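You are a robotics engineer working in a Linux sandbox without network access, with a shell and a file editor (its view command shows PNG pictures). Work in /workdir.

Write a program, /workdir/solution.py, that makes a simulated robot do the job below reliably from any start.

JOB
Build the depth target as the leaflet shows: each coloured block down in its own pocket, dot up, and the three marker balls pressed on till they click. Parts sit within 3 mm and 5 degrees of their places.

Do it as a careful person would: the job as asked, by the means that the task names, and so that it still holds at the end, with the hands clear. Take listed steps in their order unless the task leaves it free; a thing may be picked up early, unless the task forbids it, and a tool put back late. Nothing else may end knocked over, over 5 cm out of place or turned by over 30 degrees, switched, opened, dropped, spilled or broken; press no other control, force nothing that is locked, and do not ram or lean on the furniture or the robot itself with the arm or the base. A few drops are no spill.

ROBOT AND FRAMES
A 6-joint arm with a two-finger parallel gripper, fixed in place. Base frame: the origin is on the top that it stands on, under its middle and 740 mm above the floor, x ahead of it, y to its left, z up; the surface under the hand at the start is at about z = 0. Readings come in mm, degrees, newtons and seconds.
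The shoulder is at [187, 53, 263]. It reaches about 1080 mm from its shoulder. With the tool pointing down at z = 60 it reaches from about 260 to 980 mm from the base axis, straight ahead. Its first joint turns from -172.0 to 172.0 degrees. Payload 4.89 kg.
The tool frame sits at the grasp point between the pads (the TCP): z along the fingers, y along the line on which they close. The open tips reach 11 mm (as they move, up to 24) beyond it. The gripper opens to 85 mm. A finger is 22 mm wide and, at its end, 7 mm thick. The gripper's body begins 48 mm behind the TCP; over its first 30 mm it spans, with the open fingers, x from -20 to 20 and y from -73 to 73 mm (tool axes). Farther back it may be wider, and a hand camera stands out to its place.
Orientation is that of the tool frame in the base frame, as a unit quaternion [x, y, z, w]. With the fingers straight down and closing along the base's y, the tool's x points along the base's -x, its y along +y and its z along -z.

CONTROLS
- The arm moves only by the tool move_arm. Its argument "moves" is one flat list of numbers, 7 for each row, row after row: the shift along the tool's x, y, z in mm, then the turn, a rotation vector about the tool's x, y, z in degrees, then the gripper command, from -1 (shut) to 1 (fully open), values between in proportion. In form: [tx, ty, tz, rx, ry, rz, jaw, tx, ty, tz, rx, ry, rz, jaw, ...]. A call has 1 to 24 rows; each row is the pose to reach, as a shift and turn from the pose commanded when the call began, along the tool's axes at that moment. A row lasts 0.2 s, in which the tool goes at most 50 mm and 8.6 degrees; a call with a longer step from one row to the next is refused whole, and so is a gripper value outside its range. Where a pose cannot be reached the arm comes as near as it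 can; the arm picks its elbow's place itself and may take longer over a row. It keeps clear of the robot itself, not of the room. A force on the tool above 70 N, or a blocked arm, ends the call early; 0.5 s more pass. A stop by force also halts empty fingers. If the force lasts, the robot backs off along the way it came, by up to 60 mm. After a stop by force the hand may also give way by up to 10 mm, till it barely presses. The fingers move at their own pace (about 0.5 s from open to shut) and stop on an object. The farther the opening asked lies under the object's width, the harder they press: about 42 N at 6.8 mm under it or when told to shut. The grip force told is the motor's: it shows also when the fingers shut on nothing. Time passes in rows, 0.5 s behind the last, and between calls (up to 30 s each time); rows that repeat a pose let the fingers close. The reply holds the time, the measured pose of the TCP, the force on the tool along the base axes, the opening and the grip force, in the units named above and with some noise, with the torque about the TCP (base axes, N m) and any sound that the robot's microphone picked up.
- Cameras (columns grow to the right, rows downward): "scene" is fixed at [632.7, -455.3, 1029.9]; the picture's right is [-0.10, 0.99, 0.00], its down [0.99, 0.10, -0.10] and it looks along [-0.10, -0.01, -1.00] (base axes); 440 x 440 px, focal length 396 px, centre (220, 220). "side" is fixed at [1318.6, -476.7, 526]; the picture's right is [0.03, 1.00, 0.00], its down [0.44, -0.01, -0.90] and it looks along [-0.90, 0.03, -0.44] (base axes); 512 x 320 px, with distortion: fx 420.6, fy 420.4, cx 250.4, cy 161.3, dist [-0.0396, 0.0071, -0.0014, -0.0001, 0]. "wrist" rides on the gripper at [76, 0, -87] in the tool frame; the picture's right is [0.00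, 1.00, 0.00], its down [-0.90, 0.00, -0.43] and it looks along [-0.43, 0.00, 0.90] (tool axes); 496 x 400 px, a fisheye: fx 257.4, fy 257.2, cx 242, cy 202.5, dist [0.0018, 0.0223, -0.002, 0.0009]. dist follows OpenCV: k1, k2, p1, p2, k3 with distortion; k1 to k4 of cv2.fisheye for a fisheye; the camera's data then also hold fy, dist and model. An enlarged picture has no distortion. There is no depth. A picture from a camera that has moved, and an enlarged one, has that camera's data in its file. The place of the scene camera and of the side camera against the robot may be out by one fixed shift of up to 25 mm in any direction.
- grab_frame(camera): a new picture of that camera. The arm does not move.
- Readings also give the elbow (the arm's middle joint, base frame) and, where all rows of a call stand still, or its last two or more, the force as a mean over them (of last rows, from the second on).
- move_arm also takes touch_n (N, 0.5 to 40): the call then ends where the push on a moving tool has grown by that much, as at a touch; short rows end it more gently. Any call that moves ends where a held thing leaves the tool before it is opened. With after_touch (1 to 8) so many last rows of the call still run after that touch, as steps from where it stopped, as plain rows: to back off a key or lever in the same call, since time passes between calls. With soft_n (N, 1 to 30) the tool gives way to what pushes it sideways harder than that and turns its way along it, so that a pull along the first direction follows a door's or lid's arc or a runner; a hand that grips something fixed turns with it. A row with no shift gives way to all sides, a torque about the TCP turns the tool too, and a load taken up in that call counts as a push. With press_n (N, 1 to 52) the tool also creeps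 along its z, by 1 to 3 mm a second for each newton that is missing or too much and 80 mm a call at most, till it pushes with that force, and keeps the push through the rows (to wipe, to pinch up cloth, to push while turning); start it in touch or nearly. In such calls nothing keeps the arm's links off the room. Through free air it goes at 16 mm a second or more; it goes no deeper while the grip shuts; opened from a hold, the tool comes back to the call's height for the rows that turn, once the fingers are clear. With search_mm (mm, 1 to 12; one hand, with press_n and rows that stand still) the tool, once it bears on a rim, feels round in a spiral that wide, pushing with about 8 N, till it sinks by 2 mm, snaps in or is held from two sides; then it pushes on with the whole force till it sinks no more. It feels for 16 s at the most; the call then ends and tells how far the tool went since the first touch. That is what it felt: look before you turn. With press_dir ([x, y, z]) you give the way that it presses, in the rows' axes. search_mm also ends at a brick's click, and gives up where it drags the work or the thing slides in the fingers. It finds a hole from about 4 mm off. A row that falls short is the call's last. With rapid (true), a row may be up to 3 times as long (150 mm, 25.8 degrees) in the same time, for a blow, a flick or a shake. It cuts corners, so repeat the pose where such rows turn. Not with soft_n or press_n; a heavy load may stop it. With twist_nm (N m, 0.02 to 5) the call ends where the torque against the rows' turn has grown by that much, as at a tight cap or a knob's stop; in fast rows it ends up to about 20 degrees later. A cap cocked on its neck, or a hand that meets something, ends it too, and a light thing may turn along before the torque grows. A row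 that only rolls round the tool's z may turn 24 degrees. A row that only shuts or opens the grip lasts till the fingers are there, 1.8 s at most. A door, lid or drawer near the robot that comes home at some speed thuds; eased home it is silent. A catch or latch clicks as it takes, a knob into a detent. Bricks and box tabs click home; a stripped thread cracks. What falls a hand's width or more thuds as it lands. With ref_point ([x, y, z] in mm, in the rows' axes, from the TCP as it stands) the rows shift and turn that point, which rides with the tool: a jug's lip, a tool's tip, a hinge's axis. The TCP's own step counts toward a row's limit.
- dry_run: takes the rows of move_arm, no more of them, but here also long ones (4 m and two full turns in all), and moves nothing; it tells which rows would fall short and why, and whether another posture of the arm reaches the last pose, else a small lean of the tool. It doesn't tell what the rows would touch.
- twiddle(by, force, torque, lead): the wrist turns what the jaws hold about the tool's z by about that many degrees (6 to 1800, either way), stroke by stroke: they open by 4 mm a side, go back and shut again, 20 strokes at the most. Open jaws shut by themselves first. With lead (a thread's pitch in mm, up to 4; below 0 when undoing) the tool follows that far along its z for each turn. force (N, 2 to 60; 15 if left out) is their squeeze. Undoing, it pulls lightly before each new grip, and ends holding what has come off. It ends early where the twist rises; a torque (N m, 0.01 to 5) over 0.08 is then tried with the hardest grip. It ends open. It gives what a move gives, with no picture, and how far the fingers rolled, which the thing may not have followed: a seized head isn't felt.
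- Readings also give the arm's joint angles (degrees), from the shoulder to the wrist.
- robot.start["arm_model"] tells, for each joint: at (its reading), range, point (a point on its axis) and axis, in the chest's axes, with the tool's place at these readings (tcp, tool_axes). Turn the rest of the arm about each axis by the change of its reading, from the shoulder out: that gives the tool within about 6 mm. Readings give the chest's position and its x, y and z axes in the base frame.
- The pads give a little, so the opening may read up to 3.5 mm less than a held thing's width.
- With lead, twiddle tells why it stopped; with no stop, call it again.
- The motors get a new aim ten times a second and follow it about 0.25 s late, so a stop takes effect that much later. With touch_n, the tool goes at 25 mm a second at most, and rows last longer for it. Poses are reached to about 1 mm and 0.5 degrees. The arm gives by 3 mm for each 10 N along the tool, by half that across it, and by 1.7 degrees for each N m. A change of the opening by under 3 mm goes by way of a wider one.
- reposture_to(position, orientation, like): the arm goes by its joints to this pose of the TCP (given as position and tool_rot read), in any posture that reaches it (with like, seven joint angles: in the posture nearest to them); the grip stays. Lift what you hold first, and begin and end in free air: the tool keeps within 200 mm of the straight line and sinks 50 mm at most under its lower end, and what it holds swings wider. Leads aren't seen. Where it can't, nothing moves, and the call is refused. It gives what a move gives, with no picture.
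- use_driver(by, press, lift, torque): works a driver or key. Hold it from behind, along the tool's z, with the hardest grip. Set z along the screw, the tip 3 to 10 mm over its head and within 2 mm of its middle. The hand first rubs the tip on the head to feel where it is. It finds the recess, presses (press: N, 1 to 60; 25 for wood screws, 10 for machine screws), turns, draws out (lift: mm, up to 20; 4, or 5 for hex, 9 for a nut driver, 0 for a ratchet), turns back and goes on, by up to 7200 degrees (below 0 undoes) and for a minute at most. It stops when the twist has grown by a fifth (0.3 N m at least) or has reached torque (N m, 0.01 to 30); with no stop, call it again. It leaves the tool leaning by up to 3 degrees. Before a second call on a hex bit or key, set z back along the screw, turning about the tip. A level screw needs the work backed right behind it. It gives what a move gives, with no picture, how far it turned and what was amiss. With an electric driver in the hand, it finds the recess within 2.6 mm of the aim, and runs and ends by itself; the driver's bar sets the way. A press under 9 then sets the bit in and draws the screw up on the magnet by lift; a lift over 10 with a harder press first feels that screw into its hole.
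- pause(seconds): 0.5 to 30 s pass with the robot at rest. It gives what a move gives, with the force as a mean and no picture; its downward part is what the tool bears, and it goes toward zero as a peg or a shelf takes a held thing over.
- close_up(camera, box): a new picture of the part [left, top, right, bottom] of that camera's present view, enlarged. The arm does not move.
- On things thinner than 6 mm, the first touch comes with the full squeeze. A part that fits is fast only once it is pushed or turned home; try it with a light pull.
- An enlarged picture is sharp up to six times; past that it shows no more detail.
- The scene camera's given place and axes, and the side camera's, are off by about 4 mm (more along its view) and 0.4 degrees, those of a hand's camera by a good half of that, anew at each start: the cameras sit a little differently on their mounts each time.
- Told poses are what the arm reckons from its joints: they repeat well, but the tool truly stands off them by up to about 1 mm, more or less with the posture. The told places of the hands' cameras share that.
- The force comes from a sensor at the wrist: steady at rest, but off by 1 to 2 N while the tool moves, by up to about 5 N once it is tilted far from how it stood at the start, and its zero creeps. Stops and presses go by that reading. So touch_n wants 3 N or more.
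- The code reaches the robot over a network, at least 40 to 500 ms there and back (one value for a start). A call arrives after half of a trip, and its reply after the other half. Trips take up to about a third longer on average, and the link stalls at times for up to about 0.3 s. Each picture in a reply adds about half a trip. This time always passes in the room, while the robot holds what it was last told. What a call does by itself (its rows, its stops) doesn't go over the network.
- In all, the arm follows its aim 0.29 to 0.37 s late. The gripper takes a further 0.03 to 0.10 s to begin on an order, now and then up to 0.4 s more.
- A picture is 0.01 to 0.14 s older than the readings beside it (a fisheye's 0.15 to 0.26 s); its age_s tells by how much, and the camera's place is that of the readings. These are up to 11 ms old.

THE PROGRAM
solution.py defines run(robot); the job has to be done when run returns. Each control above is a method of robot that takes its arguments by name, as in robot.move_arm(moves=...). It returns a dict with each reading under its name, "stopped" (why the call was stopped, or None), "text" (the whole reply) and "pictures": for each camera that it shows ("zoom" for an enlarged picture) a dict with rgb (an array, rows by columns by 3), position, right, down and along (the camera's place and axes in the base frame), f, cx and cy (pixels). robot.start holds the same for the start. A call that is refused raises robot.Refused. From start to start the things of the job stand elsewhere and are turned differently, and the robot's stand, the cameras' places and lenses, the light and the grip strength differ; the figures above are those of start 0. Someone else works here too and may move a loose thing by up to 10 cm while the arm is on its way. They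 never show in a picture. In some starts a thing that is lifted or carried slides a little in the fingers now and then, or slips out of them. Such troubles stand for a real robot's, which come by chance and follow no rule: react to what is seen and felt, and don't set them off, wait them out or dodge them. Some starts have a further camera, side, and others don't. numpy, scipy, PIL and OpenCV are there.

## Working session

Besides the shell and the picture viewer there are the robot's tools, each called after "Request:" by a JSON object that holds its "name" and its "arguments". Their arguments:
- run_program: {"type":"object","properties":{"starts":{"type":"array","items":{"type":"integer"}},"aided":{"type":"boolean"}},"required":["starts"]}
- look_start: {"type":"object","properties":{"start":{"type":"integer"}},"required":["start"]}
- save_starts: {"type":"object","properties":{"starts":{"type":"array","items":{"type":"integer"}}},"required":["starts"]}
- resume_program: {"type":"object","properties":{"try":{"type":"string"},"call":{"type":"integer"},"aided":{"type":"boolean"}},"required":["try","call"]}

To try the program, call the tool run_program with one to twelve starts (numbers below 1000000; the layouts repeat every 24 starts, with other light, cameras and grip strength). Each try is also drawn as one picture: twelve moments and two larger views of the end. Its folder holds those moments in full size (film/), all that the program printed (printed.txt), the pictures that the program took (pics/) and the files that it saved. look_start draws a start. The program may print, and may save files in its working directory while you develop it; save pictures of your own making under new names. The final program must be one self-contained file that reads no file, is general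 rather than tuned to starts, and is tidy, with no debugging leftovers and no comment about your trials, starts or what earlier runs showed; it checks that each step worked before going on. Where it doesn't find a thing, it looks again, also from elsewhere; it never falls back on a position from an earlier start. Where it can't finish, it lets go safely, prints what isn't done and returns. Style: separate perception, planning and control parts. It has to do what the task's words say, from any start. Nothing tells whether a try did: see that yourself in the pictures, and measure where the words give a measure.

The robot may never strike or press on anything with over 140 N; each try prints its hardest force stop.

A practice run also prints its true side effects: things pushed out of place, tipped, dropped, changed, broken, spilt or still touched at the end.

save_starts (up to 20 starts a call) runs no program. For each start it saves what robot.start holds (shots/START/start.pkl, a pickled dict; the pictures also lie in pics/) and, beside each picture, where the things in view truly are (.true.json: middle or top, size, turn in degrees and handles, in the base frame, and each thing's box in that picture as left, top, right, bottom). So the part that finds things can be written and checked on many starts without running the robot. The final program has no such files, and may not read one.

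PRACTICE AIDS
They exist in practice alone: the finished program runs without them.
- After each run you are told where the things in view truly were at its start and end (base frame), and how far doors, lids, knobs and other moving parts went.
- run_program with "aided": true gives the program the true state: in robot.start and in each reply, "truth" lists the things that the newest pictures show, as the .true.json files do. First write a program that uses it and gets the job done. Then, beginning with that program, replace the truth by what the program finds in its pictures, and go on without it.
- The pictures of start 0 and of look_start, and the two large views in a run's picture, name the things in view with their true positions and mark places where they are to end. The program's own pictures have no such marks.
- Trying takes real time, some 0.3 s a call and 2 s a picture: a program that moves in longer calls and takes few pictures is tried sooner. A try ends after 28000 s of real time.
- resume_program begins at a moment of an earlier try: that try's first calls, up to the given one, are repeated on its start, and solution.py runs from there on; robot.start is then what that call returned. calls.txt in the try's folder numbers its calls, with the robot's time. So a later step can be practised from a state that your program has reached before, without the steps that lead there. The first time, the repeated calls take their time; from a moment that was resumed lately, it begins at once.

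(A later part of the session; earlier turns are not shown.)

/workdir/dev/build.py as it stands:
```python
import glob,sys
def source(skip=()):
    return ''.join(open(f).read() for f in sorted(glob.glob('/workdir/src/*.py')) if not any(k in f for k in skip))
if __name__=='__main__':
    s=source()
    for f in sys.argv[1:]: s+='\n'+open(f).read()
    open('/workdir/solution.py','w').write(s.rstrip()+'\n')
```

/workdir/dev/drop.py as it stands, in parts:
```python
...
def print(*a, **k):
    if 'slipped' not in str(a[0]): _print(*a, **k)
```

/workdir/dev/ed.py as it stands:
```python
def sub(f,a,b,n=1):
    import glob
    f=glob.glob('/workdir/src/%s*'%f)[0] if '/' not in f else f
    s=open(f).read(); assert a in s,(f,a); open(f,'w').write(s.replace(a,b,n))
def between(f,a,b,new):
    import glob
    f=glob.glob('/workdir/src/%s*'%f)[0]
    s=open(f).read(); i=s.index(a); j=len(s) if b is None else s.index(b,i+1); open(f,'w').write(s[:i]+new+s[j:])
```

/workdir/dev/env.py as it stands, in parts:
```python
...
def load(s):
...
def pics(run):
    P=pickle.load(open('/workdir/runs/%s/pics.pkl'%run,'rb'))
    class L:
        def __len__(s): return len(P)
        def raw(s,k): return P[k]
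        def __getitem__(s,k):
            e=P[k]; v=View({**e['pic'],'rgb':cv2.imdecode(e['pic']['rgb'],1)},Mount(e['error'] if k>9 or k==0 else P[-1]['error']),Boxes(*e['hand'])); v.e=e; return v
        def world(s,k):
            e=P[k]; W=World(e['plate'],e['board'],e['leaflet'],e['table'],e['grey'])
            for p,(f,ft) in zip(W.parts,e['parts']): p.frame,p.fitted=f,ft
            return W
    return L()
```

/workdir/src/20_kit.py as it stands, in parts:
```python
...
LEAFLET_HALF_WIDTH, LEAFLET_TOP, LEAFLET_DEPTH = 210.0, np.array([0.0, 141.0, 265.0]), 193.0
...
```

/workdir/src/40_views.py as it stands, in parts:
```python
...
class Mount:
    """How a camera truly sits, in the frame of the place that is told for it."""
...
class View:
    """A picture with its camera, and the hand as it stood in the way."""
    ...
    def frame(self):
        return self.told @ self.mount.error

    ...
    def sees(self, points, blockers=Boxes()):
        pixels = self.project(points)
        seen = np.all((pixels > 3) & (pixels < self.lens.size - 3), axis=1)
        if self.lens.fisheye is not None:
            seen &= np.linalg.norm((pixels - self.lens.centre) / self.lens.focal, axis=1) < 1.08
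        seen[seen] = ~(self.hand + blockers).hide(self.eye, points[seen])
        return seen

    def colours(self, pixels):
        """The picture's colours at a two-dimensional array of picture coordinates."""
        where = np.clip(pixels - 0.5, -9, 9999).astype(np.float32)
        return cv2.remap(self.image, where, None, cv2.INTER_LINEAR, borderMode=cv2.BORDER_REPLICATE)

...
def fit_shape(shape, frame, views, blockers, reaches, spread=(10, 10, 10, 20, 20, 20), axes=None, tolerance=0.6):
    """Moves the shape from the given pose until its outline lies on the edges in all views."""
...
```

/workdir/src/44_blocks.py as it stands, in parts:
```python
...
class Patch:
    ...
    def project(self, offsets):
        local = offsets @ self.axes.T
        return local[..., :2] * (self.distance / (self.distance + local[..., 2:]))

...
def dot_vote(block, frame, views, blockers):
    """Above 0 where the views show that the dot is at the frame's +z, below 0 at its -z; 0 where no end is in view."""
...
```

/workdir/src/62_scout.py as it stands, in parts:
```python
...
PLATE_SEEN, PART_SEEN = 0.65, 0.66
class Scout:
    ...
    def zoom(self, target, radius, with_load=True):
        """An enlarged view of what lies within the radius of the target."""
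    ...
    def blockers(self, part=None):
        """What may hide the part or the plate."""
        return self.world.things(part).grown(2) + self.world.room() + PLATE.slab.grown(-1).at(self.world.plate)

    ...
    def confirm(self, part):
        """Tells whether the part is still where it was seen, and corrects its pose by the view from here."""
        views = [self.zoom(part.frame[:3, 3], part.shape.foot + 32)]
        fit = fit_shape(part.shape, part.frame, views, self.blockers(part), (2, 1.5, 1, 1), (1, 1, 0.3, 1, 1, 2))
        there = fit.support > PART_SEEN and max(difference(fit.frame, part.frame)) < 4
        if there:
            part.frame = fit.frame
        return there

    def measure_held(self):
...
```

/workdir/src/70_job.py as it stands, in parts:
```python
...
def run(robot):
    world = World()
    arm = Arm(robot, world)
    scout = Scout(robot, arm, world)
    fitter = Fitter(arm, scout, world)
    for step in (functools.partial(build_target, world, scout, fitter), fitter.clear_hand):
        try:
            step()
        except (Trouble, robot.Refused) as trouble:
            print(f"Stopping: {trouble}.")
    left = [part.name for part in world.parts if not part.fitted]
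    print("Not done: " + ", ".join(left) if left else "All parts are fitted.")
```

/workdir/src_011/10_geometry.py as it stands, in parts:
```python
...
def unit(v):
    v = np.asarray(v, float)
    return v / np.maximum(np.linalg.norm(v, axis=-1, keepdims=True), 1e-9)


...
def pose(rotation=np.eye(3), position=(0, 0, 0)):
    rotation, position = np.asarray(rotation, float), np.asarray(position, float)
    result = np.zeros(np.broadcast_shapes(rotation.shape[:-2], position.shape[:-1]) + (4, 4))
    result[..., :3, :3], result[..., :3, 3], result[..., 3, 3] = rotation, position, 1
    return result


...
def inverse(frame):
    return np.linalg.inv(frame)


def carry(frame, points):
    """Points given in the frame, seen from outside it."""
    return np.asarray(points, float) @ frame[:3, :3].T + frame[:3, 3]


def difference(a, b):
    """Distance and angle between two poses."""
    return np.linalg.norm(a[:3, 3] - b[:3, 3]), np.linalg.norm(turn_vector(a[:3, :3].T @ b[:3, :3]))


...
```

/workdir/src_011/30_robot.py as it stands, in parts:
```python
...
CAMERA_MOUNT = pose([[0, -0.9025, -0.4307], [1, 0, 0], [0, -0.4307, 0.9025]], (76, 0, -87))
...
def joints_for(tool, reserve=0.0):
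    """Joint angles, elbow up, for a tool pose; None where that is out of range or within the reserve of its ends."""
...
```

```bash
cd /workdir && python - <<'E'
exec(open('dev/ed.py').read())
sub('62','''        views = [self.zoom(part.frame[:3, 3], part.shape.foot + 32)]
        fit = fit_shape(part.shape, part.frame, views, self.blockers(part), (2, 1.5, 1, 1), (1, 1, 0.3, 1, 1, 2))
        there = fit.support > PART_SEEN and max(difference(fit.frame, part.frame)) < 4
        if there:
            part.frame = fit.frame
        return there
''','''        views, blockers = [self.zoom(part.frame[:3, 3], part.shape.foot + 32)], self.blockers(part)
        fit = fit_shape(part.shape, part.frame, views, blockers, (2, 1.5, 1, 1), (1, 1, 0.3, 1, 1, 2))
        end_for_end = not part.is_ball and dot_vote(part.shape, fit.frame, views, blockers) < 0
        if fit.support < PART_SEEN or max(difference(fit.frame, part.frame)) > 4 or end_for_end:
            return False
        part.frame = fit.frame
        return True
''')
sub('70','''        except (Trouble, robot.Refused) as trouble:
            print(f"Stopping: {trouble}.")
''','''        except Exception as error:  # Whatever ends the work, the hand still lets go and what is left is told.
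            print(f"Stopping: {error}.")
''')
E
cat dev/t_leaf.py; ls runs | tr '\n' ' '; ls shots 2>/dev/null | tr '\n' ' '
```

```text
exec(open('dev/env.py').read())
A=pickle.load(open('dev/worlds.pkl','rb')); ims=[]
for s in range(24):
    st=pickle.load(open('shots/%d/start.pkl'%s,'rb'))
    leaf=A[s][2]; best=None
    up=unit(LEAFLET_TOP); L=np.linalg.norm(LEAFLET_TOP)
    xs=np.arange(40,215,0.8); hs=np.arange(150,0,-0.8)
    pts=carry(leaf,(xs[None,:,None]*X+hs[:,None,None]*up).reshape(-1,3)).reshape(len(hs),len(xs),3)
    for cam,p in st['pictures'].items():
        v=View(p,Mount()); px=v.project(pts)
        ok=v.sees(pts.reshape(-1,3)[::50]).mean(); area=abs(np.cross(px[-1,-1]-px[-1,0],px[0,0]-px[-1,0]))
        if best is None or ok**4*area>best[0]: best=(ok**4*area,v.colours(px))
    im=np.clip(best[1],0,255).astype(np.uint8).copy(); cv2.putText(im,str(s),(2,14),0,0.5,(255,0,0),1); ims.append(im)
rows=[np.hstack(ims[k:k+6]) for k in range(0,24,6)]
cv2.imwrite('m.png',np.vstack(rows)[...,::-1])
003_start11 004_start11 005_start19 006_start19 007_start22 007_start4 008_start0 008_start11 008_start14 008_start17 008_start19 008_start2 008_start20 008_start22 008_start23 008_start6 009_start1 009_start10 010_start1 010_start10 010_start7 011_start0 011_start13 011_start14 011_start17 011_start19 011_start2 011_start4 011_start6 012_start11 012_start12 012_start15 012_start16 012_start18 012_start20 012_start21 012_start22 012_start3 012_start5 012_start8 012_start9 013_start13 013_start15 013_start16 013_start18 013_start2 013_start23 013_start6 013_start8 014_start0 014_start1 014_start10 014_start13 014_start15 014_start2 014_start23 014_start6 0 1 10 11 12 13 14 15 16 17 18 19 2 20 21 22 23 3 4 5 6 7 8 9 
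```

```bash
cd /workdir && cat > /tmp/a.py <<'E'
exec(open('dev/env.py').read())
import os
ims=[]
for s in range(24):
    runs=[r for r in sorted(glob.glob('runs/01[0-4]_start%d'%s)) if os.path.exists(r+'/pics.pkl')]
    if not runs: print('none',s); ims.append(np.zeros((190,263,3),np.uint8)); continue
    P=pics(os.path.basename(runs[-1])); leaf=P.world(len(P)-1).leaflet; best=None
    up=unit(LEAFLET_TOP)
    xs=np.arange(-210,210,1.6); hs=np.arange(304,0,-1.6)
    pts=carry(leaf,(xs[None,:,None]*X+hs[:,None,None]*up).reshape(-1,3)).reshape(len(hs),len(xs),3)
    st=pickle.load(open('shots/%d/start.pkl'%s,'rb'))
    for v in [P[k] for k in range(10)]+[View(p,Mount()) for c,p in st['pictures'].items()]:
        px=v.project(pts); ok=v.sees(pts.reshape(-1,3)[::53]).mean(); a,b=px[-1,-1]-px[-1,0],px[0,0]-px[-1,0]; area=abs(a[0]*b[1]-a[1]*b[0])
        if best is None or ok**4*area>best[0]: best=(ok**4*area,v.colours(px))
    im=np.clip(best[1],0,255).astype(np.uint8).copy(); cv2.putText(im,str(s),(2,14),0,0.5,(255,0,0),1); ims.append(im)
rows=[np.hstack(ims[k:k+6]) for k in range(0,24,6)]
cv2.imwrite('m.png',np.vstack(rows)[...,::-1])
E
python /tmp/a.py
```

```text
(no output)
```

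View /workdir/m.png

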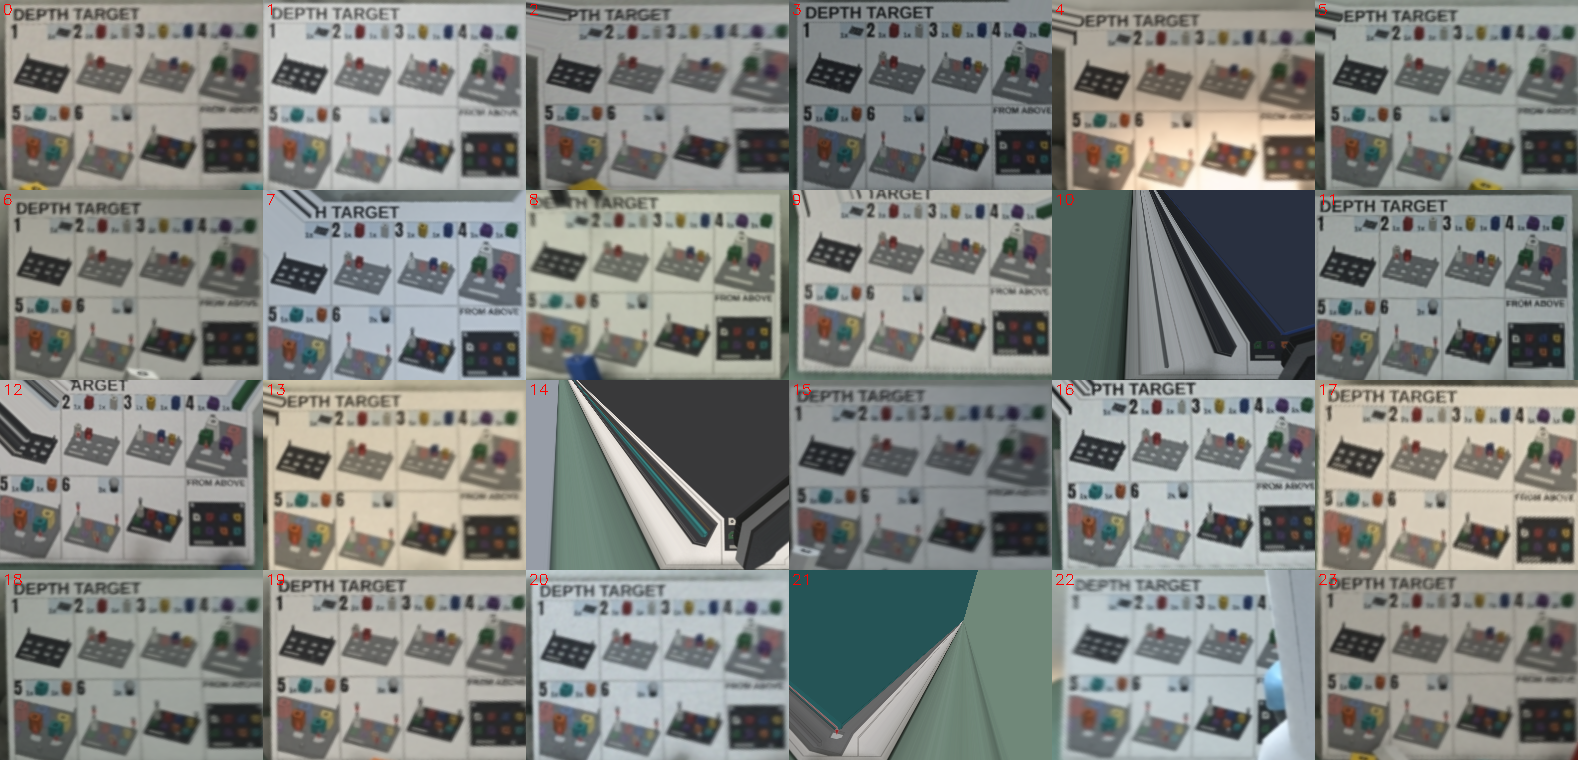

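```bash
cd /workdir && sed -i 's/for s in range(24):/for s in (10,14,21,22):/; s/if best is None or ok\*\*4\*area>best\[0\]/if ok<0.6 or area>2e5: continue\n        if best is None or ok**4*area>best[0]/; s/range(0,24,6)/[0]/' /tmp/a.py && sed -i 's/np.vstack(rows)\[...,::-1\]/cv2.resize(np.vstack(rows)[...,::-1],None,fx=1.4,fy=1.4)/' /tmp/a.py && python /tmp/a.py; cat src/10_geometry.py src/30_robot.py
```

```text
# ======================================================================================================================
# Geometry
# ======================================================================================================================

X, Y, Z = np.eye(3)


def unit(v):
    v = np.asarray(v, float)
    return v / np.maximum(np.linalg.norm(v, axis=-1, keepdims=True), 1e-9)


def turn(vector):
    """Rotation matrix of a rotation vector."""
    return Rotation.from_rotvec(vector, degrees=True).as_matrix()


def spins(degrees):
    """Rotations about z."""
    return turn(np.outer(degrees, Z))


def turn_vector(matrix):
    return Rotation.from_matrix(matrix).as_rotvec(degrees=True)


def swing(a, b):
    """The shortest rotation that takes direction a to direction b."""
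    return turn(unit(np.cross(a, b)) * angle(a, b))


def angle(a, b):
    return np.degrees(np.arccos(np.clip(np.sum(unit(a) * unit(b), axis=-1), -1, 1)))


def heading(v):
    return np.degrees(np.arctan2(v[..., 1], v[..., 0]))


def direction_at(azimuth, slant):
    return turn(Z * azimuth) @ turn(Y * slant) @ Z


def axis_directions(count):
    """Directions spread evenly over the sphere."""
    height = 1 - (2 * np.arange(count) + 1) / count
    return spins(np.arange(count) * 137.508) @ X * np.sqrt(1 - height ** 2)[:, None] + np.outer(height, Z)


def wrap(degrees):
    return (degrees + 180) % 360 - 180


def pose(rotation=np.eye(3), position=(0, 0, 0)):
    rotation, position = np.asarray(rotation, float), np.asarray(position, float)
    result = np.zeros(np.broadcast_shapes(rotation.shape[:-2], position.shape[:-1]) + (4, 4))
    result[..., :3, :3], result[..., :3, 3], result[..., 3, 3] = rotation, position, 1
    return result


def level_pose(x, y, z, yaw):
    return pose(turn(Z * yaw), (x, y, z))


def shifted(frame, offset):
    """The pose moved along the base axes."""
    return pose(position=offset) @ frame


def inverse(frame):
    return np.linalg.inv(frame)


def carry(frame, points):
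    """Points given in the frame, seen from outside it."""
    return np.asarray(points, float) @ frame[:3, :3].T + frame[:3, 3]


def difference(a, b):
    """Distance and angle between two poses."""
    return np.linalg.norm(a[:3, 3] - b[:3, 3]), np.linalg.norm(turn_vector(a[:3, :3].T @ b[:3, :3]))


def lean(frame):
    """How far the frame's z is from straight up."""
    return angle(frame[..., :3, 2], Z)


def grid(*axes):
    return np.stack(np.meshgrid(*axes, indexing="ij"), axis=-1).reshape(-1, len(axes))


class Boxes:
    """A set of oriented boxes: the shape in which everything is checked for collisions and for blocking a view."""

    def __init__(self, frames=(), halves=()):
        self.frames = np.asarray(frames, float).reshape(-1, 4, 4)
        self.halves = np.asarray(halves, float).reshape(-1, 3)

    @staticmethod
    def between(low, high):
        low, high = np.asarray(low, float), np.asarray(high, float)
        return Boxes(pose(position=(low + high) / 2), abs(high - low) / 2)

    @staticmethod
    def bar(a, b, side, half_side, half_across, overhang=0.0):
        """A box from point a to point b, with its x along side."""
        a, b = np.asarray(a, float), np.asarray(b, float)
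        along = unit(b - a)
        axes = np.column_stack([side, np.cross(along, side), along])
        return Boxes(pose(axes, (a + b) / 2), (half_side, half_across, np.linalg.norm(b - a) / 2 + overhang))

    def __add__(self, other):
        return Boxes(np.concatenate([self.frames, other.frames]), np.concatenate([self.halves, other.halves]))

    def at(self, frame):
        return Boxes(frame @ self.frames, self.halves)

    def grown(self, margin):
        return Boxes(self.frames, self.halves + margin)

    def lowest(self):
        return (self.frames[:, 2, 3] - np.sum(abs(self.frames[:, 2, :3]) * self.halves, axis=1)).min()

    def distance(self, points):
        """Distance from each point to the nearest box."""
        local = np.einsum("...bi,bij->...bj", points[..., None, :] - self.frames[:, :3, 3], self.frames[:, :3, :3])
        return np.linalg.norm(np.maximum(abs(local) - self.halves, 0), axis=-1).min(axis=-1, initial=np.inf)

    def hide(self, eye, points):
        """Which points have a box between them and the eye."""
        axes = self.frames[:, :3, :3]
        start = np.einsum("bi,bij->bj", eye - self.frames[:, :3, 3], axes)
        ray = np.einsum("ni,bij->nbj", points - eye, axes)
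        ray[abs(ray) < 1e-9] = 1e-9
        middle, spread = -start / ray, self.halves / abs(ray)
        enter, leave = (middle - spread).max(axis=2), (middle + spread).min(axis=2)
        return ((enter < leave) & (enter < 1) & (leave > 0)).any(axis=1)

    def gap(self, other, limit=40.0):
        """Smallest gap to the other boxes by separating axes, capped at the limit; below 0 they overlap."""
        offset = self.frames[:, None, :3, 3] - other.frames[:, :3, 3]
        local = np.einsum("abi,bij->abj", offset, other.frames[:, :3, :3])
        reach = np.linalg.norm(self.halves, axis=1)[:, None] + limit
        mine, theirs = np.nonzero(np.linalg.norm(np.maximum(abs(local) - other.halves, 0), axis=2) < reach)
        if not len(mine):
            return limit
        a, b, t = other.halves[theirs], self.halves[mine], local[mine, theirs]
        r = other.frames[theirs, :3, :3].transpose(0, 2, 1) @ self.frames[mine, :3, :3]
        s, u, v = abs(r), [1, 2, 0], [2, 0, 1]
        faces_a = abs(t) - a - np.einsum("nij,nj->ni", s, b)
        faces_b = abs(np.einsum("nij,ni->nj", r, t)) - b - np.einsum("nij,ni->nj", s, a)
        edges = (abs(t[:, v, None] * r[:, u] - t[:, u, None] * r[:, v])
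                 - a[:, u, None] * s[:, v] - a[:, v, None] * s[:, u]
                 - b[:, None, u] * s[:, :, v] - b[:, None, v] * s[:, :, u])
        edges = np.where(s < 0.999, edges / np.sqrt(np.maximum(1 - r * r, 1e-4)), -np.inf)
        return min(limit, np.hstack([faces_a, faces_b, edges.reshape(-1, 9)]).max(axis=1).min())


# ======================================================================================================================
# The robot
# ======================================================================================================================

JAW_SPAN = 85.0
PAD_HALF_WIDTH, PAD_LENGTH = 11.0, 38.0
POINTING_DOWN = np.diag([1.0, -1.0, -1.0])
CAMERA_MOUNT = pose([[0, -0.9025, -0.4307], [1, 0, 0], [0, -0.4307, 0.9025]], (76, 0, -87))

SHOULDER = np.array([60.0, 0.0, 263.0])
UPPER_ARM, FOREARM, SIDE_OFFSET, WRIST_LINK, WRIST_TO_TCP = 425.0, 392.0, 134.0, 100.0, 242.0
JOINT_RANGE = np.array([[-168, 168], [-90, 108], [10, 158], [-60, 268], [20, 160], [-174.5, 174.5]], float)
JOINT_RESERVE = np.array([4, 4, 8, 4, 4, 4], float)

CAMERA_BODY = Boxes.between((38, -20, -135), (99, 20, -82))
STAND = (Boxes.between((-170, -220, 0), (162, 152, 106)) + Boxes.between((-25, -85, 100), (145, 85, 345))
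         + Boxes.between((-125, -205, 100), (-35, -115, 1200)))


def tip_reach(opening):
    """How far the fingertips lie beyond the TCP at this opening."""
    return np.sqrt(57.5 ** 2 - (opening / 2 - 5.7) ** 2) - 33.0


@functools.cache
def hand_boxes(opening):
    """The gripper in the tool frame."""
    half, tip = opening / 2, tip_reach(opening)
    crank = np.radians(32.6) - np.arcsin((half - 5.7) / 57.5)
    boxes = Boxes.between((-16, -42, -105), (16, 42, -62)) + Boxes.between((-16, -24, -62), (16, 24, -48))
    boxes += Boxes.between((-40, -40, -185), (40, 40, -100)) + Boxes.between((-57, -19, -128), (-35, 19, -83))
    for side in (-1, 1):
        knuckle = (0, side * (half + 25.5), tip - 51)
        elbow = (0, side * (30.6 + 31.8 * np.cos(crank)), -83.5 + 31.8 * np.sin(crank))
        boxes += Boxes.between((-PAD_HALF_WIDTH, side * half, tip - PAD_LENGTH),
                               (PAD_HALF_WIDTH, side * (half + 7.5), tip))
        boxes += Boxes.between((-8, side * (half + 7), tip - 44), (8, side * (half + 14), tip - 5))
        boxes += Boxes.bar((0, side * (half + 9), tip - 30), knuckle, X, 9, 6)
        boxes += Boxes.bar(knuckle, elbow, X, 14, 7, 6)
        boxes += Boxes.bar(elbow, (0, side * 30.6, -83.5), X, 14, 8, 6)
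        boxes += Boxes.bar((0, side * (half + 7.5), tip - 44.5), (0, side * 13.2, -77.5), X, 19.5, 6, 6)
    return boxes


def joints_for(tool, reserve=0.0):
    """Joint angles, elbow up, for a tool pose; None where that is out of range or within the reserve of its ends."""
    wrist = tool[:3, 3] - WRIST_TO_TCP * tool[:3, 2] - SHOULDER
    radius = np.hypot(wrist[0], wrist[1])
    if radius < 1.5 * SIDE_OFFSET:
        return None
    base = np.arctan2(wrist[1], wrist[0]) - np.arcsin(SIDE_OFFSET / radius)
    outward, sideways = np.array([np.cos(base), np.sin(base), 0]), np.array([-np.sin(base), np.cos(base), 0])
    pitch = np.arctan2(-tool[:3, 2] @ outward, -tool[2, 2])
    link = np.cos(pitch) * outward - np.sin(pitch) * Z
    roll = np.arctan2(-link @ tool[:3, 1], -link @ tool[:3, 0])
    out, up = (wrist - WRIST_LINK * link) @ outward, (wrist - WRIST_LINK * link)[2]
    bend = (out ** 2 + up ** 2 - UPPER_ARM ** 2 - FOREARM ** 2) / (2 * UPPER_ARM * FOREARM)
    if abs(bend) > 1:
        return None
    elbow = np.arccos(bend)
    shoulder = np.arctan2(out, up) - np.arctan2(FOREARM * np.sin(elbow), UPPER_ARM + FOREARM * bend)
    joints = np.degrees([base, shoulder, elbow, shoulder + elbow - pitch, np.arccos(tool[:3, 2] @ sideways), -roll])
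    within = (joints >= JOINT_RANGE[:, 0] + reserve) & (joints <= JOINT_RANGE[:, 1] - reserve)
    return joints if within.all() else None


def arm_boxes(tool, joints):
    """The forearm and the wrist in the base frame."""
    base, shoulder, elbow, bend = np.radians(joints[:4])
    outward, sideways = np.array([np.cos(base), np.sin(base), 0]), np.array([-np.sin(base), np.cos(base), 0])
    pitch = shoulder + elbow - bend
    link = np.cos(pitch) * outward - np.sin(pitch) * Z
    last = tool[:3, 3] - WRIST_TO_TCP * tool[:3, 2]
    middle = last - WRIST_LINK * link
    first = middle - 127 * sideways
    top = SHOULDER + 7 * sideways + UPPER_ARM * (np.sin(shoulder) * outward + np.cos(shoulder) * Z)
    return (Boxes.bar(top, first, sideways, 58, 50, 42) + Boxes.bar(first, middle, link, 42, 42, 42)
            + Boxes.bar(middle, last, sideways, 42, 42, 50)
            + Boxes.bar(last - 55 * tool[:3, 2], last + 60 * tool[:3, 2], link, 42, 42))
```

View /workdir/m.png

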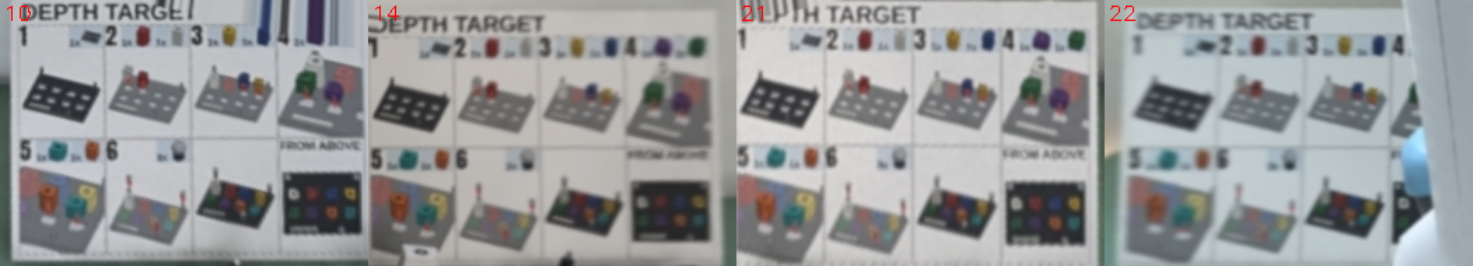

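```bash
cd /workdir && cat > /tmp/a.py <<'E'
exec(open('dev/env.py').read())
for s in range(24):
    st=pickle.load(open('shots/%d/start.pkl'%s,'rb'))
    tool=pose(Rotation.from_quat(st['tool_rot']).as_matrix(),st['position']); v=View(st['pictures']['wrist'],Mount())
    j=joints_for(tool); ja=np.array(st['joint angles'])
    if s%2==0 or max(difference(inverse(tool)@v.told,CAMERA_MOUNT))>1: print(s,np.round(difference(inverse(tool)@v.told,CAMERA_MOUNT),2),v.lens.size,v.lens.focal,st['pictures']['wrist'].get('model'),np.round(j-ja[[0,1,3,4,5,6]],1),list(st['pictures']))
E
python /tmp/a.py; python dev/build.py dev/trace.py dev/drop.py
```

```text
0 [0.41 0.12] [496 400] [257.4 257.2] fisheye [-0.1 -0.2  0.2 -0.1  0.1 -0.1] ['scene', 'wrist', 'side']
2 [0.53 0.08] [496 400] [257.4 257.2] fisheye [ 0.  -0.  -0.   0.1  0.  -0. ] ['scene', 'wrist', 'side']
4 [0.85 0.07] [496 400] [257.4 257.2] fisheye [ 0. -0.  0. -0.  0.  0.] ['scene', 'wrist', 'side']
6 [0.9 0.1] [496 400] [257.4 257.2] fisheye [-0.   0.   0.  -0.1  0.  -0. ] ['scene', 'wrist', 'side']
8 [0.41 0.14] [496 400] [257.4 257.2] fisheye [ 0.1 -0.   0.   0.   0.  -0. ] ['scene', 'wrist', 'side']
10 [0.91 0.08] [496 400] [257.4 257.2] fisheye [ 0.  0. -0. -0.  0.  0.] ['scene', 'wrist', 'side']
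12 [0.98 0.06] [496 400] [257.4 257.2] fisheye [ 0.  -0.  -0.   0.1  0.   0. ] ['scene', 'wrist', 'side']
14 [0.74 0.2 ] [496 400] [257.4 257.2] fisheye [ 0.  -0.1  0.1  0.1 -0.   0. ] ['scene', 'wrist', 'side']
16 [0.81 0.07] [496 400] [257.4 257.2] fisheye [-0.  -0.   0.1  0.  -0.  -0. ] ['scene', 'wrist', 'side']
18 [0.74 0.16] [496 400] [257.4 257.2] fisheye [-0. -0.  0.  0.  0. -0.] ['scene', 'wrist', 'side']
19 [1.01 0.11] [496 400] [257.4 257.2] fisheye [-0.1 -0.2  0.3  0.1  0.1 -0. ] ['scene', 'wrist', 'side']
20 [0.58 0.13] [496 400] [257.4 257.2] fisheye [-0.1 -0.2  0.2  0.   0.  -0.1] ['scene', 'wrist', 'side']
22 [0.51 0.12] [496 400] [257.4 257.2] fisheye [ 0.   0.1 -0.1 -0.1  0.   0. ] ['scene', 'wrist', 'side']
```

Request:
{"name": "run_program", "arguments": {"starts": [6,1,27,32,40,45]}}

```text
start 6: the program ran to its end; ended at 1255 s after 631 calls; force stops 0; side effects: none; picture: runs/015_start6/film.png
truly, at the start (base frame, mm): target plate middle [379.0, -498.0, 45.0], turned 135.0 degrees; white block middle [452.0, -684.0, 43.0], turned -58.0 degrees; red block middle [171.0, -293.0, 37.0], turned -160.0 degrees; blue block middle [151.0, -427.0, 40.0], turned 53.0 degrees; yellow block middle [495.0, -634.0, 34.0], turned -109.0 degrees; green block middle [315.0, -326.0, 28.0], turned -167.0 degrees; purple block middle [599.0, -767.0, 12.0], turned 95.0 degrees; orange block middle [649.0, -601.0, 31.0], turned -85.0 degrees; teal block middle [396.0, -257.0, 25.0], turned -31.0 degrees; marker ball middle [558.0, -418.0, 24.0], turned 112.0 degrees; marker ball middle [236.0, -176.0, 14.0], turned -160.0 degrees; marker ball middle [481.0, -298.0, 9.0], turned -64.0 degrees
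truly, at the end (base frame, mm): target plate middle [379.0, -498.0, 45.0], turned 135.0 degrees; white block middle [421.0, -583.0, 51.0], turned 135.0 degrees; red block middle [379.0, -541.0, 45.0], turned 45.0 degrees; blue block middle [336.0, -499.0, 48.0], turned -135.0 degrees; yellow block middle [294.0, -456.0, 42.0], turned -45.0 degrees; green block middle [463.0, -541.0, 36.0], turned -135.0 degrees; purple block middle [421.0, -498.0, 30.0], turned 136.0 degrees; orange block middle [378.0, -456.0, 39.0], turned -45.0 degrees; teal block middle [336.0, -413.0, 33.0], turned 45.0 degrees; marker ball middle [242.0, -479.0, 71.0], turned -103.0 degrees; marker ball middle [398.0, -635.0, 86.0], turned -70.0 degrees; marker ball middle [395.0, -397.0, 56.0], turned 62.0 degrees; target kit board middle [407.0, -470.0, 5.0], turned 135.0 degrees; leaflet middle [221.0, -803.0, 133.0], turned 140.0 degrees
All parts are fitted.

start 1: the program ran to its end; ended at 863 s after 496 calls; force stops 0; side effects: none; picture: runs/015_start1/film.png
truly, at the start (base frame, mm): target plate middle [758.0, -83.0, 45.0], turned -1.0 degrees; white block middle [1013.0, -7.0, 43.0], turned 163.0 degrees; red block middle [570.0, -32.0, 37.0], turned -40.0 degrees; blue block middle [410.0, -229.0, 30.0], turned -108.0 degrees; yellow block middle [897.0, -249.0, 24.0], turned -147.0 degrees; green block middle [643.0, 83.0, 28.0], turned 124.0 degrees; purple block middle [993.0, -161.0, 22.0], turned 75.0 degrees; orange block middle [930.0, -96.0, 31.0], turned -85.0 degrees; teal block middle [379.0, 45.0, 15.0], turned 106.0 degrees; marker ball middle [595.0, 127.0, 24.0], turned 113.0 degrees; marker ball middle [662.0, -228.0, 14.0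], turned 164.0 degrees; marker ball middle [714.0, -229.0, 14.0], turned 50.0 degrees; leaflet middle [684.0, -398.0, 133.0], turned 180.0 degrees; target kit board middle [735.0, -26.0, 5.0], turned -179.0 degrees
truly, at the end (base frame, mm): target plate middle [758.0, -83.0, 45.0], turned -1.0 degrees; white block middle [668.0, -52.0, 51.0], turned 0.0 degrees; red block middle [728.0, -53.0, 45.0], turned -90.0 degrees; blue block middle [788.0, -53.0, 48.0], turned 90.0 degrees; yellow block middle [848.0, -54.0, 42.0], turned 180.0 degrees; green block middle [668.0, -112.0, 36.0], turned 89.0 degrees; purple block middle [728.0, -112.0, 30.0], turned -1.0 degrees; orange block middle [787.0, -113.0, 39.0], turned 180.0 degrees; teal block middle [848.0, -114.0, 33.0], turned -90.0 degrees; marker ball middle [868.0, -1.0, 71.0], turned 108.0 degrees; marker ball middle [648.0, 1.0, 86.0], turned 179.0 degrees; marker ball middle [817.0, -166.0, 56.0], turned 52.0 degrees; target kit board middle [735.0, -26.0, 5.0], turned -179.0 degrees; leaflet middle [684.0, -398.0, 133.0], turned 180.0 degrees
truly, parts that move: brown mailer left front ear turns from 90 (shut) to 0 (open) degrees: -0 at the start, -0 to -0 on the way, -0 at the end; brown mailer left outer wall turns from 90 (shut) to 0 (open) degrees: -0 at the start, -0 to -0 on the way, -0 at the end; brown mailer left back ear turns from 90 (shut) to 0 (open) degrees: 0 at the start, 0 to 0 on the way, 0 at the end; brown mailer left inner wall turns from 90 (shut) to 0 (open) degrees: 0 at the start, 0 to 0 on the way, 0 at the end
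All parts are fitted.

start 27: the program ran to its end; ended at 1438 s after 644 calls; force stops 0; side effects: none; picture: runs/015_start27/film.png
truly, at the start (base frame, mm): target plate middle [670.0, -85.0, 45.0], turned 180.0 degrees; white block middle [965.0, 9.0, 43.0], turned 64.0 degrees; red block middle [613.0, -244.0, 27.0], turned -26.0 degrees; blue block middle [697.0, -229.0, 30.0], turned -85.0 degrees; yellow block middle [1024.0, -44.0, 16.0], turned 128.0 degrees; green block middle [432.0, -121.0, 28.0], turned -69.0 degrees; purple block middle [854.0, -249.0, 12.0], turned 26.0 degrees; orange block middle [998.0, -170.0, 21.0], turned 120.0 degrees; teal block middle [328.0, -178.0, 15.0], turned 69.0 degrees; marker ball middle [517.0, -54.0, 24.0], turned 77.0 degrees; marker ball middle [847.0, -157.0, 24.0], turned -164.0 degrees; marker ball middle [592.0, 111.0, 24.0], turned -106.0 degrees
truly, at the end (base frame, mm): target plate middle [670.0, -85.0, 45.0], turned 180.0 degrees; white block middle [760.0, -115.0, 51.0], turned -180.0 degrees; red block middle [700.0, -115.0, 45.0], turned 90.0 degrees; blue block middle [640.0, -115.0, 48.0], turned -90.0 degrees; yellow block middle [580.0, -114.0, 42.0], turned 0.0 degrees; green block middle [760.0, -55.0, 36.0], turned -90.0 degrees; purple block middle [700.0, -55.0, 30.0], turned -180.0 degrees; orange block middle [640.0, -55.0, 39.0], turned 0.0 degrees; teal block middle [580.0, -55.0, 33.0], turned 90.0 degrees; marker ball middle [610.0, -2.0, 56.0], turned 99.0 degrees; marker ball middle [780.0, -168.0, 86.0], turned -74.0 degrees; marker ball middle [560.0, -168.0, 71.0], turned -134.0 degrees; target kit board middle [670.0, -45.0, 5.0], turned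 180.0 degrees; leaflet middle [680.0, -393.0, 133.0], turned 177.0 degrees
The red block: it is no longer where it was.
All parts are fitted.

start 32: the program ran to its end; ended at 1715 s after 863 calls; force stops 0; side effects: none; picture: runs/015_start32/film.png
truly, at the start (base frame, mm): target plate middle [570.0, 165.0, 45.0], turned -180.0 degrees; white block middle [810.0, 255.0, 43.0], turned 112.0 degrees; red block middle [310.0, 309.0, 37.0], turned 123.0 degrees; blue block middle [600.0, 3.0, 30.0], turned -4.0 degrees; yellow block middle [929.0, 293.0, 16.0], turned 130.0 degrees; green block middle [452.0, 329.0, 28.0], turned -8.0 degrees; purple block middle [912.0, 85.0, 12.0], turned -166.0 degrees; orange block middle [707.0, 15.0, 21.0], turned 172.0 degrees; teal block middle [363.0, 180.0, 25.0], turned 49.0 degrees; marker ball middle [756.0, 319.0, 24.0], turned 5.0 degrees; marker ball middle [728.0, 139.0, 24.0], turned -125.0 degrees; marker ball middle [729.0, 362.0, 24.0], turned -52.0 degrees; target kit board middle [570.0, 205.0, 5.0], turned -180.0 degrees
truly, at the end (base frame, mm): target plate middle [570.0, 165.0, 45.0], turned 180.0 degrees; white block middle [660.0, 135.0, 51.0], turned 180.0 degrees; red block middle [600.0, 135.0, 45.0], turned 90.0 degrees; blue block middle [540.0, 135.0, 48.0], turned -89.0 degrees; yellow block middle [480.0, 135.0, 42.0], turned 1.0 degrees; green block middle [660.0, 195.0, 36.0], turned -90.0 degrees; purple block middle [599.0, 195.0, 30.0], turned 180.0 degrees; orange block middle [540.0, 195.0, 39.0], turned 0.0 degrees; teal block middle [480.0, 195.0, 33.0], turned 90.0 degrees; marker ball middle [510.0, 248.0, 56.0], turned -62.0 degrees; marker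 ball middle [680.0, 82.0, 86.0], turned 141.0 degrees; marker ball middle [460.0, 82.0, 71.0], turned 56.0 degrees; target kit board middle [570.0, 205.0, 5.0], turned -180.0 degrees; leaflet middle [520.0, -136.0, 133.0], turned 178.0 degrees
The yellow block: it is no longer where it was.
The ball for the tall post: it is no longer where it was.
All parts are fitted.

start 40: the program ran to its end; ended at 857 s after 492 calls; force stops 0; side effects: none; picture: runs/015_start40/film.png
truly, at the start (base frame, mm): target plate middle [452.0, -494.0, 45.0], turned 134.0 degrees; white block middle [522.0, -763.0, 33.0], turned -32.0 degrees; red block middle [331.0, -384.0, 37.0], turned 175.0 degrees; blue block middle [214.0, -244.0, 30.0], turned -130.0 degrees; yellow block middle [512.0, -335.0, 34.0], turned 13.0 degrees; green block middle [191.0, -478.0, 18.0], turned -149.0 degrees; purple block middle [768.0, -634.0, 18.0], turned -148.0 degrees; orange block middle [670.0, -692.0, 31.0], turned -37.0 degrees; teal block middle [162.0, -384.0, 22.0], turned 107.0 degrees; marker ball middle [674.0, -523.0, 24.0], turned 74.0 degrees; marker ball middle [709.0, -475.0, 24.0], turned 0.0 degrees; marker ball middle [361.0, -296.0, 24.0], turned 5.0 degrees; leaflet middle [272.0, -770.0, 133.0], turned 135.0 degrees
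truly, at the end (base frame, mm): target plate middle [452.0, -494.0, 45.0], turned 134.0 degrees; white block middle [493.0, -579.0, 51.0], turned 134.0 degrees; red block middle [452.0, -536.0, 45.0], turned 44.0 degrees; blue block middle [409.0, -493.0, 48.0], turned -135.0 degrees; yellow block middle [368.0, -450.0, 42.0], turned -46.0 degrees; green block middle [536.0, -537.0, 36.0], turned -135.0 degrees; purple block middle [494.0, -494.0, 30.0], turned 134.0 degrees; orange block middle [452.0, -452.0, 39.0], turned -46.0 degrees; teal block middle [411.0, -408.0, 33.0], turned 44.0 degrees; marker ball middle [469.0, -393.0, 56.0], turned 66.0 degrees; marker ball middle [469.0, -630.0, 86.0], turned 20.0 degrees; marker ball middle [316.0, -473.0, 71.0], turned -8.0 degrees; target kit board middle [480.0, -466.0, 5.0], turned 134.0 degrees; leaflet middle [272.0, -770.0, 133.0], turned 135.0 degrees
The purple block: it is no longer where it was.
All parts are fitted.

start 45: the program ran to its end; ended at 1036 s after 532 calls; force stops 0; side effects: none; picture: runs/015_start45/film.png
truly, at the start (base frame, mm): target plate middle [687.0, -210.0, 45.0], turned 164.0 degrees; white block middle [1037.0, -287.0, 16.0], turned 52.0 degrees; red block middle [311.0, -136.0, 27.0], turned 101.0 degrees; blue block middle [396.0, -142.0, 40.0], turned -145.0 degrees; yellow block middle [919.0, -294.0, 24.0], turned -63.0 degrees; green block middle [541.0, 35.0, 28.0], turned 5.0 degrees; purple block middle [660.0, 30.0, 22.0], turned 87.0 degrees; orange block middle [831.0, -10.0, 31.0], turned -130.0 degrees; teal block middle [330.0, -249.0, 15.0], turned 122.0 degrees; marker ball middle [1015.0, -100.0, 14.0], turned -73.0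 degrees; marker ball middle [349.0, -16.0, 14.0], turned -39.0 degrees; marker ball middle [500.0, -297.0, 14.0], turned 106.0 degrees; leaflet middle [602.0, -469.0, 133.0], turned -179.0 degrees
truly, at the end (base frame, mm): target plate middle [687.0, -210.0, 45.0], turned 164.0 degrees; white block middle [765.0, -264.0, 51.0], turned 163.0 degrees; red block middle [708.0, -247.0, 45.0], turned 74.0 degrees; blue block middle [650.0, -230.0, 48.0], turned -106.0 degrees; yellow block middle [592.0, -214.0, 42.0], turned -16.0 degrees; green block middle [782.0, -206.0, 36.0], turned -106.0 degrees; purple block middle [724.0, -190.0, 30.0], turned 164.0 degrees; orange block middle [667.0, -173.0, 39.0], turned -16.0 degrees; teal block middle [609.0, -156.0, 33.0], turned 74.0 degrees; marker ball middle [769.0, -321.0, 86.0], turned 33.0 degrees; marker ball middle [558.0, -259.0, 71.0], turned -34.0 degrees; marker ball middle [653.0, -113.0, 56.0], turned 130.0 degrees; target kit board middle [670.0, -95.0, 5.0], turned -180.0 degrees; leaflet middle [602.0, -469.0, 133.0], turned -179.0 degrees
The white block: it is no longer where it was.
All parts are fitted.
```

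```bash
cd /workdir && cat dev/summ.py | head -30; python dev/summ.py 015 | cut -c1-220; for d in runs/015_*; do echo $d drops $(grep -c DROP $d/log.txt) troubles $(grep -c '^[a-z_]* TROUBLE' $d/log.txt) inway $(grep -c in_the_way $d/log.txt) rough $(grep -c plan.rough $d/log.txt); done
```

```text
import sys,re,glob,collections
for d in sorted(glob.glob('/workdir/runs/%s*'%sys.argv[1])):
    L=open(d+'/log.txt').read().split('\n'); part=''; out=[]; mins=collections.defaultdict(lambda:1); heights=[]; insp=0
    for k,l in enumerate(L):
        s=l.strip()
        if l.startswith('advance ') and 'TROUBLE' not in l: part=' '.join(s.split()[1:][::3][:2])
        if 'slipped' in s and l.startswith('adv'): mins['slips']=mins.get('slips',0)+1
        elif l.startswith(('advance TROUBLE','recover TROUBLE','Traceback')): out.append('%d %s: %s'%(k,part,s.replace('advance TROUBLE ','')[:50]))
        if s.startswith('inspect '): insp+=1
        if s.startswith(('find_plate_again','plan.rough','in_the_way')) or (s.startswith('survey') and k>60): out.append('%d %s'%(k,s[:14]))
        if 'press_n' in s: mins['searches']=mins.get('searches',0)+1
        if (s.startswith('locate') and part=='review'): out.append('%d %s'%(k,s[:60]))
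        if l.startswith('review'): part='review'
        for h in re.findall(r"'heard': '(.*?)'",s):
            if h not in ('snap','thud'): out.append('%d %s heard %s'%(k,part,h))
        m=re.match(r'(fit_held|refit_plate|fit_shape|calibrate|review_fit) (\w*).*Fit\(([\d.]+)',s)
        if m: key=m[1][:6]+('B' if m[2]=='grey' else ''); mins[key]=min(mins[key],float(m[3]))
        if s.startswith('=>') and L[k-1].strip().startswith('fit_held') and re.match(r'=> -?[\d.]+$',s): heights.append(float(s[3:]))
    print(d.split('/')[-1],'insp',insp,' '.join('%s %.2f'%kv for kv in mins.items()),'h %.1f..%.1f'%(min(heights,default=0),max(heights,default=0)),'snaps',sum("'snap" in l for l in L))
    if out: print('    '+' | '.join(out))
015_start1 insp 21 calibr 0.97 fit_sh 0.84 fit_he 0.77 refit_ 0.93 slips 4.00 searches 2.00 fit_shB 0.87 fit_heB 0.81 review 0.84 reviewB 0.77 h 0.1..10.2 snaps 3
015_start27 insp 32 calibr 0.96 fit_sh 0.07 fit_he 0.80 refit_ 0.93 slips 8.00 searches 2.00 fit_shB 0.84 fit_heB 0.71 review 0.88 reviewB 0.78 h 0.5..9.0 snaps 3
    203 red: it is no longer where it was | 940 survey
015_start32 insp 43 calibr 0.96 fit_sh 0.02 fit_he 0.18 slips 10.00 refit_ 0.90 searches 3.00 fit_shB 0.29 fit_heB 0.68 review 0.89 reviewB 0.87 h 0.2..9.9 snaps 3
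    474 yellow: it is no longer where it was | 781 survey | 1023 survey | 1193 ball tall: it is no longer where it was | 1431 plan.rough_gra
015_start40 insp 21 calibr 0.97 fit_sh 0.15 fit_he 0.77 refit_ 0.90 slips 6.00 fit_shB 0.82 fit_heB 0.74 searches 1.00 review 0.85 reviewB 0.79 h 0.5..6.0 snaps 3
    451 purple: it is no longer where it was
015_start45 insp 24 calibr 0.96 fit_sh 0.10 fit_he 0.72 refit_ 0.43 slips 5.00 fit_shB 0.92 fit_heB 0.77 searches 1.00 review 0.83 reviewB 0.93 h -1.1..8.6 snaps 3
    227 white: it is no longer where it was | 447 survey | 926 find_plate_aga
015_start6 insp 30 calibr 0.98 fit_sh 0.88 fit_he 0.74 refit_ 0.93 slips 8.00 searches 1.00 fit_shB 0.83 fit_heB 0.75 review 0.87 reviewB 0.72 h 0.3..9.0 snaps 3
    1002 survey
runs/015_start1 drops 4 troubles 4 inway 0 rough 0
runs/015_start27 drops 8 troubles 9 inway 0 rough 0
runs/015_start32 drops 8 troubles 12 inway 0 rough 1
runs/015_start40 drops 6 troubles 7 inway 0 rough 0
runs/015_start45 drops 5 troubles 6 inway 0 rough 0
runs/015_start6 drops 8 troubles 8 inway 0 rough 0
```

```bash
cd /workdir && sed -n 918,938p runs/015_start45/log.txt | cut -c1-170; echo; grep -n "Fit(0.18" -B3 -A5 runs/015_start32/log.txt | cut -c1-170 | head -14
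python dev/build.py && python - <<'E'
import ast,collections
src=open('/workdir/solution.py').read(); t=ast.parse(src)
names=collections.Counter()
for n in ast.walk(t):
    if isinstance(n,ast.Name) and isinstance(n.ctx,ast.Load): names[n.id]+=1
    if isinstance(n,ast.Attribute) and isinstance(n.ctx,ast.Load): names[n.attr]+=1
defs=set()
for n in ast.walk(t):
    if isinstance(n,(ast.FunctionDef,ast.ClassDef)): defs.add(n.name)
    if isinstance(n,(ast.Import,ast.ImportFrom)): defs|={a.asname or a.name for a in n.names}
    if isinstance(n,ast.Name) and isinstance(n.ctx,ast.Store): defs.add(n.id)
    if isinstance(n,ast.Attribute) and isinstance(n.ctx,ast.Store): defs.add(n.attr)
print('unused',[d for d in defs if not names[d] and not d.startswith('__')])
for f in ast.walk(t):
    if isinstance(f,ast.FunctionDef):
        used={n.id for n in ast.walk(f) if isinstance(n,ast.Name) and isinstance(n.ctx,ast.Load)}
        u=[a.arg for a in f.args.args if a.arg not in used and a.arg!='self']+[n.id for n in ast.walk(f) if isinstance(n,ast.Name) and isinstance(n.ctx,ast.Store) and n.id not in used and n.id!='_']
        if u: print(f.name,u)
L=src.split('\n'); print(len(L),max(map(len,L)),[i for i,l in enumerate(L) if l!=l.rstrip()], [w for w in ('open(','pickle','truth','sleep') if w in src])
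E
```

```text
    * #477 t941 rows7 {'touch_n': 5} [354.6, -16.2, 38.5] F [-0.1, 0.8, 0.3] w 32.8 0.0  
    * #478 t943 rows5 {'touch_n': 4} [351.3, -16.4, 30.7] F [0.3, 0.7, 0.4] w 32.8 0.0  
    . #479 t944 rows2  [351.4, -16.4, 30.7] F [0.29, 0.49, 0.66] w 18.7 34.6  
    . #480 t946 rows4  [351.6, -16.3, 61.1] F [-0.3, 0.6, -0.3] w 18.7 35.0  
    fit_held grey [351.6 -16.3 61.1 yaw178.2 lean159.2] [-2.9 0.5 12.9 yaw-158.9 lean159.8] (v169) -> Fit(0.92 [349.8 -16.1 48.1 yaw-21.8 lean0.0]) 0.2s
    => True
  _carry_to_seat ball for the middle post
    . #482 t950 rows16  [560.6, -256.8, 141.8] F [0.1, 0.37, 0.17] w 18.7 34.5  
    refit_plate [687.6 -209.9 28.0 yaw163.7 lean0.1] (v170) -> Fit(0.43 [687.6 -208.7 27.9 yaw163.8 lean0.1]) 0.0s
    find_plate_again 
      _plate_views (0 120 240)
        . #484 t956 rows24  [664.6, -218.4, 217.6] F [0.1, 0.2, 0.2] w 18.7 34.7  
        . #485 t958 rows9  [686.9, -209.4, 233.4] F [-0.49, -0.06, 0.26] w 18.7 34.8  
        . #487 t963 rows20  [687.9, -211.0, 233.1] F [-0.14, 0.02, 0.23] w 18.7 34.4  
        . #489 t968 rows20  [688.3, -209.3, 233.5] F [-0.12, 0.06, 0.1] w 18.7 34.8  
        => (v171 v172 v173)
      find_plate (v171 v172 v173) [ 687.6 -209.9   28. ] -> Fit(0.83 [687.1 -210.0 28.2 yaw163.7 lean0.2]) 1.1s
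      refit_plate [687.1 -210.0 28.2 yaw163.7 lean0.2] (v171 v172 v173) -> Fit(0.97 [687.2 -210.0 28.1 yaw163.6 lean0.2]) 0.1s
    fit_held grey [688.3 -209.3 233.5 yaw-120.0 lean178.1] [-2.9 0.1 12.8 yaw-158.8 lean159.2] (v174) -> Fit(0.87 [690.0 -206.4 221.2 yaw38.5 lean23.1]) 0.1s
    . #492 t973 rows13  [559.5, -258.4, 141.5] F [0.41, 0.52, 0.08] w 18.7 35.3  
    refit_plate [687.2 -210.0 28.1 yaw163.6 lean0.2] (v175) -> Fit(0.57 [687.2 -209.8 28.2 yaw163.5 lean0.2]) 0.0s

314-    plan.resting_place Grasp(w32 slant69.8 hold0.72 at [-4.2 -0.5 16.1]) -> [356.5 321.2 37.0 yaw90.0 lean0.0] 0.1s
315-    . #132 t290 rows24  [355.3, 332.7, 148.1] F [-1.41, -1.0, -2.53] w 22.0 31.3  
316-    . #133 t291 rows3  [356.4, 334.7, 76.2] F [-0.6, -1.5, -2.8] w 22.0 30.8  
317:    fit_held red [356.4 334.7 76.2 yaw-90.5 lean110.0] [-4.2 -0.5 16.1 yaw-179.5 lean110.2] (v51) -> Fit(0.18 [356.8 319.9 66.0 yaw90.2 lean4.7]) 0.5s
318-    . #135 t293 rows2  [355.4, 335.1, 61.8] F [-1.2, -1.5, -2.8] w 22.0 30.9  
319-    * #136 t296 rows13 {'touch_n': 3} [356.5, 335.1, 48.4] F [-0.9, -1.2, -1.4] w 22.0 30.8 stopped in row 12: the force on the tool changed by as much  
320-    . #137 t298 rows2  [356.6, 335.1, 48.4] F [-1.15, -1.36, -1.96] w 28.8 0.0  
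321-    . #138 t299 rows5  [356.4, 381.5, 65.5] F [-0.9, -1.7, -2.3] w 28.8 0.1  
322-    locate red block
unused ['run', '_']
2025 120 [] []
```

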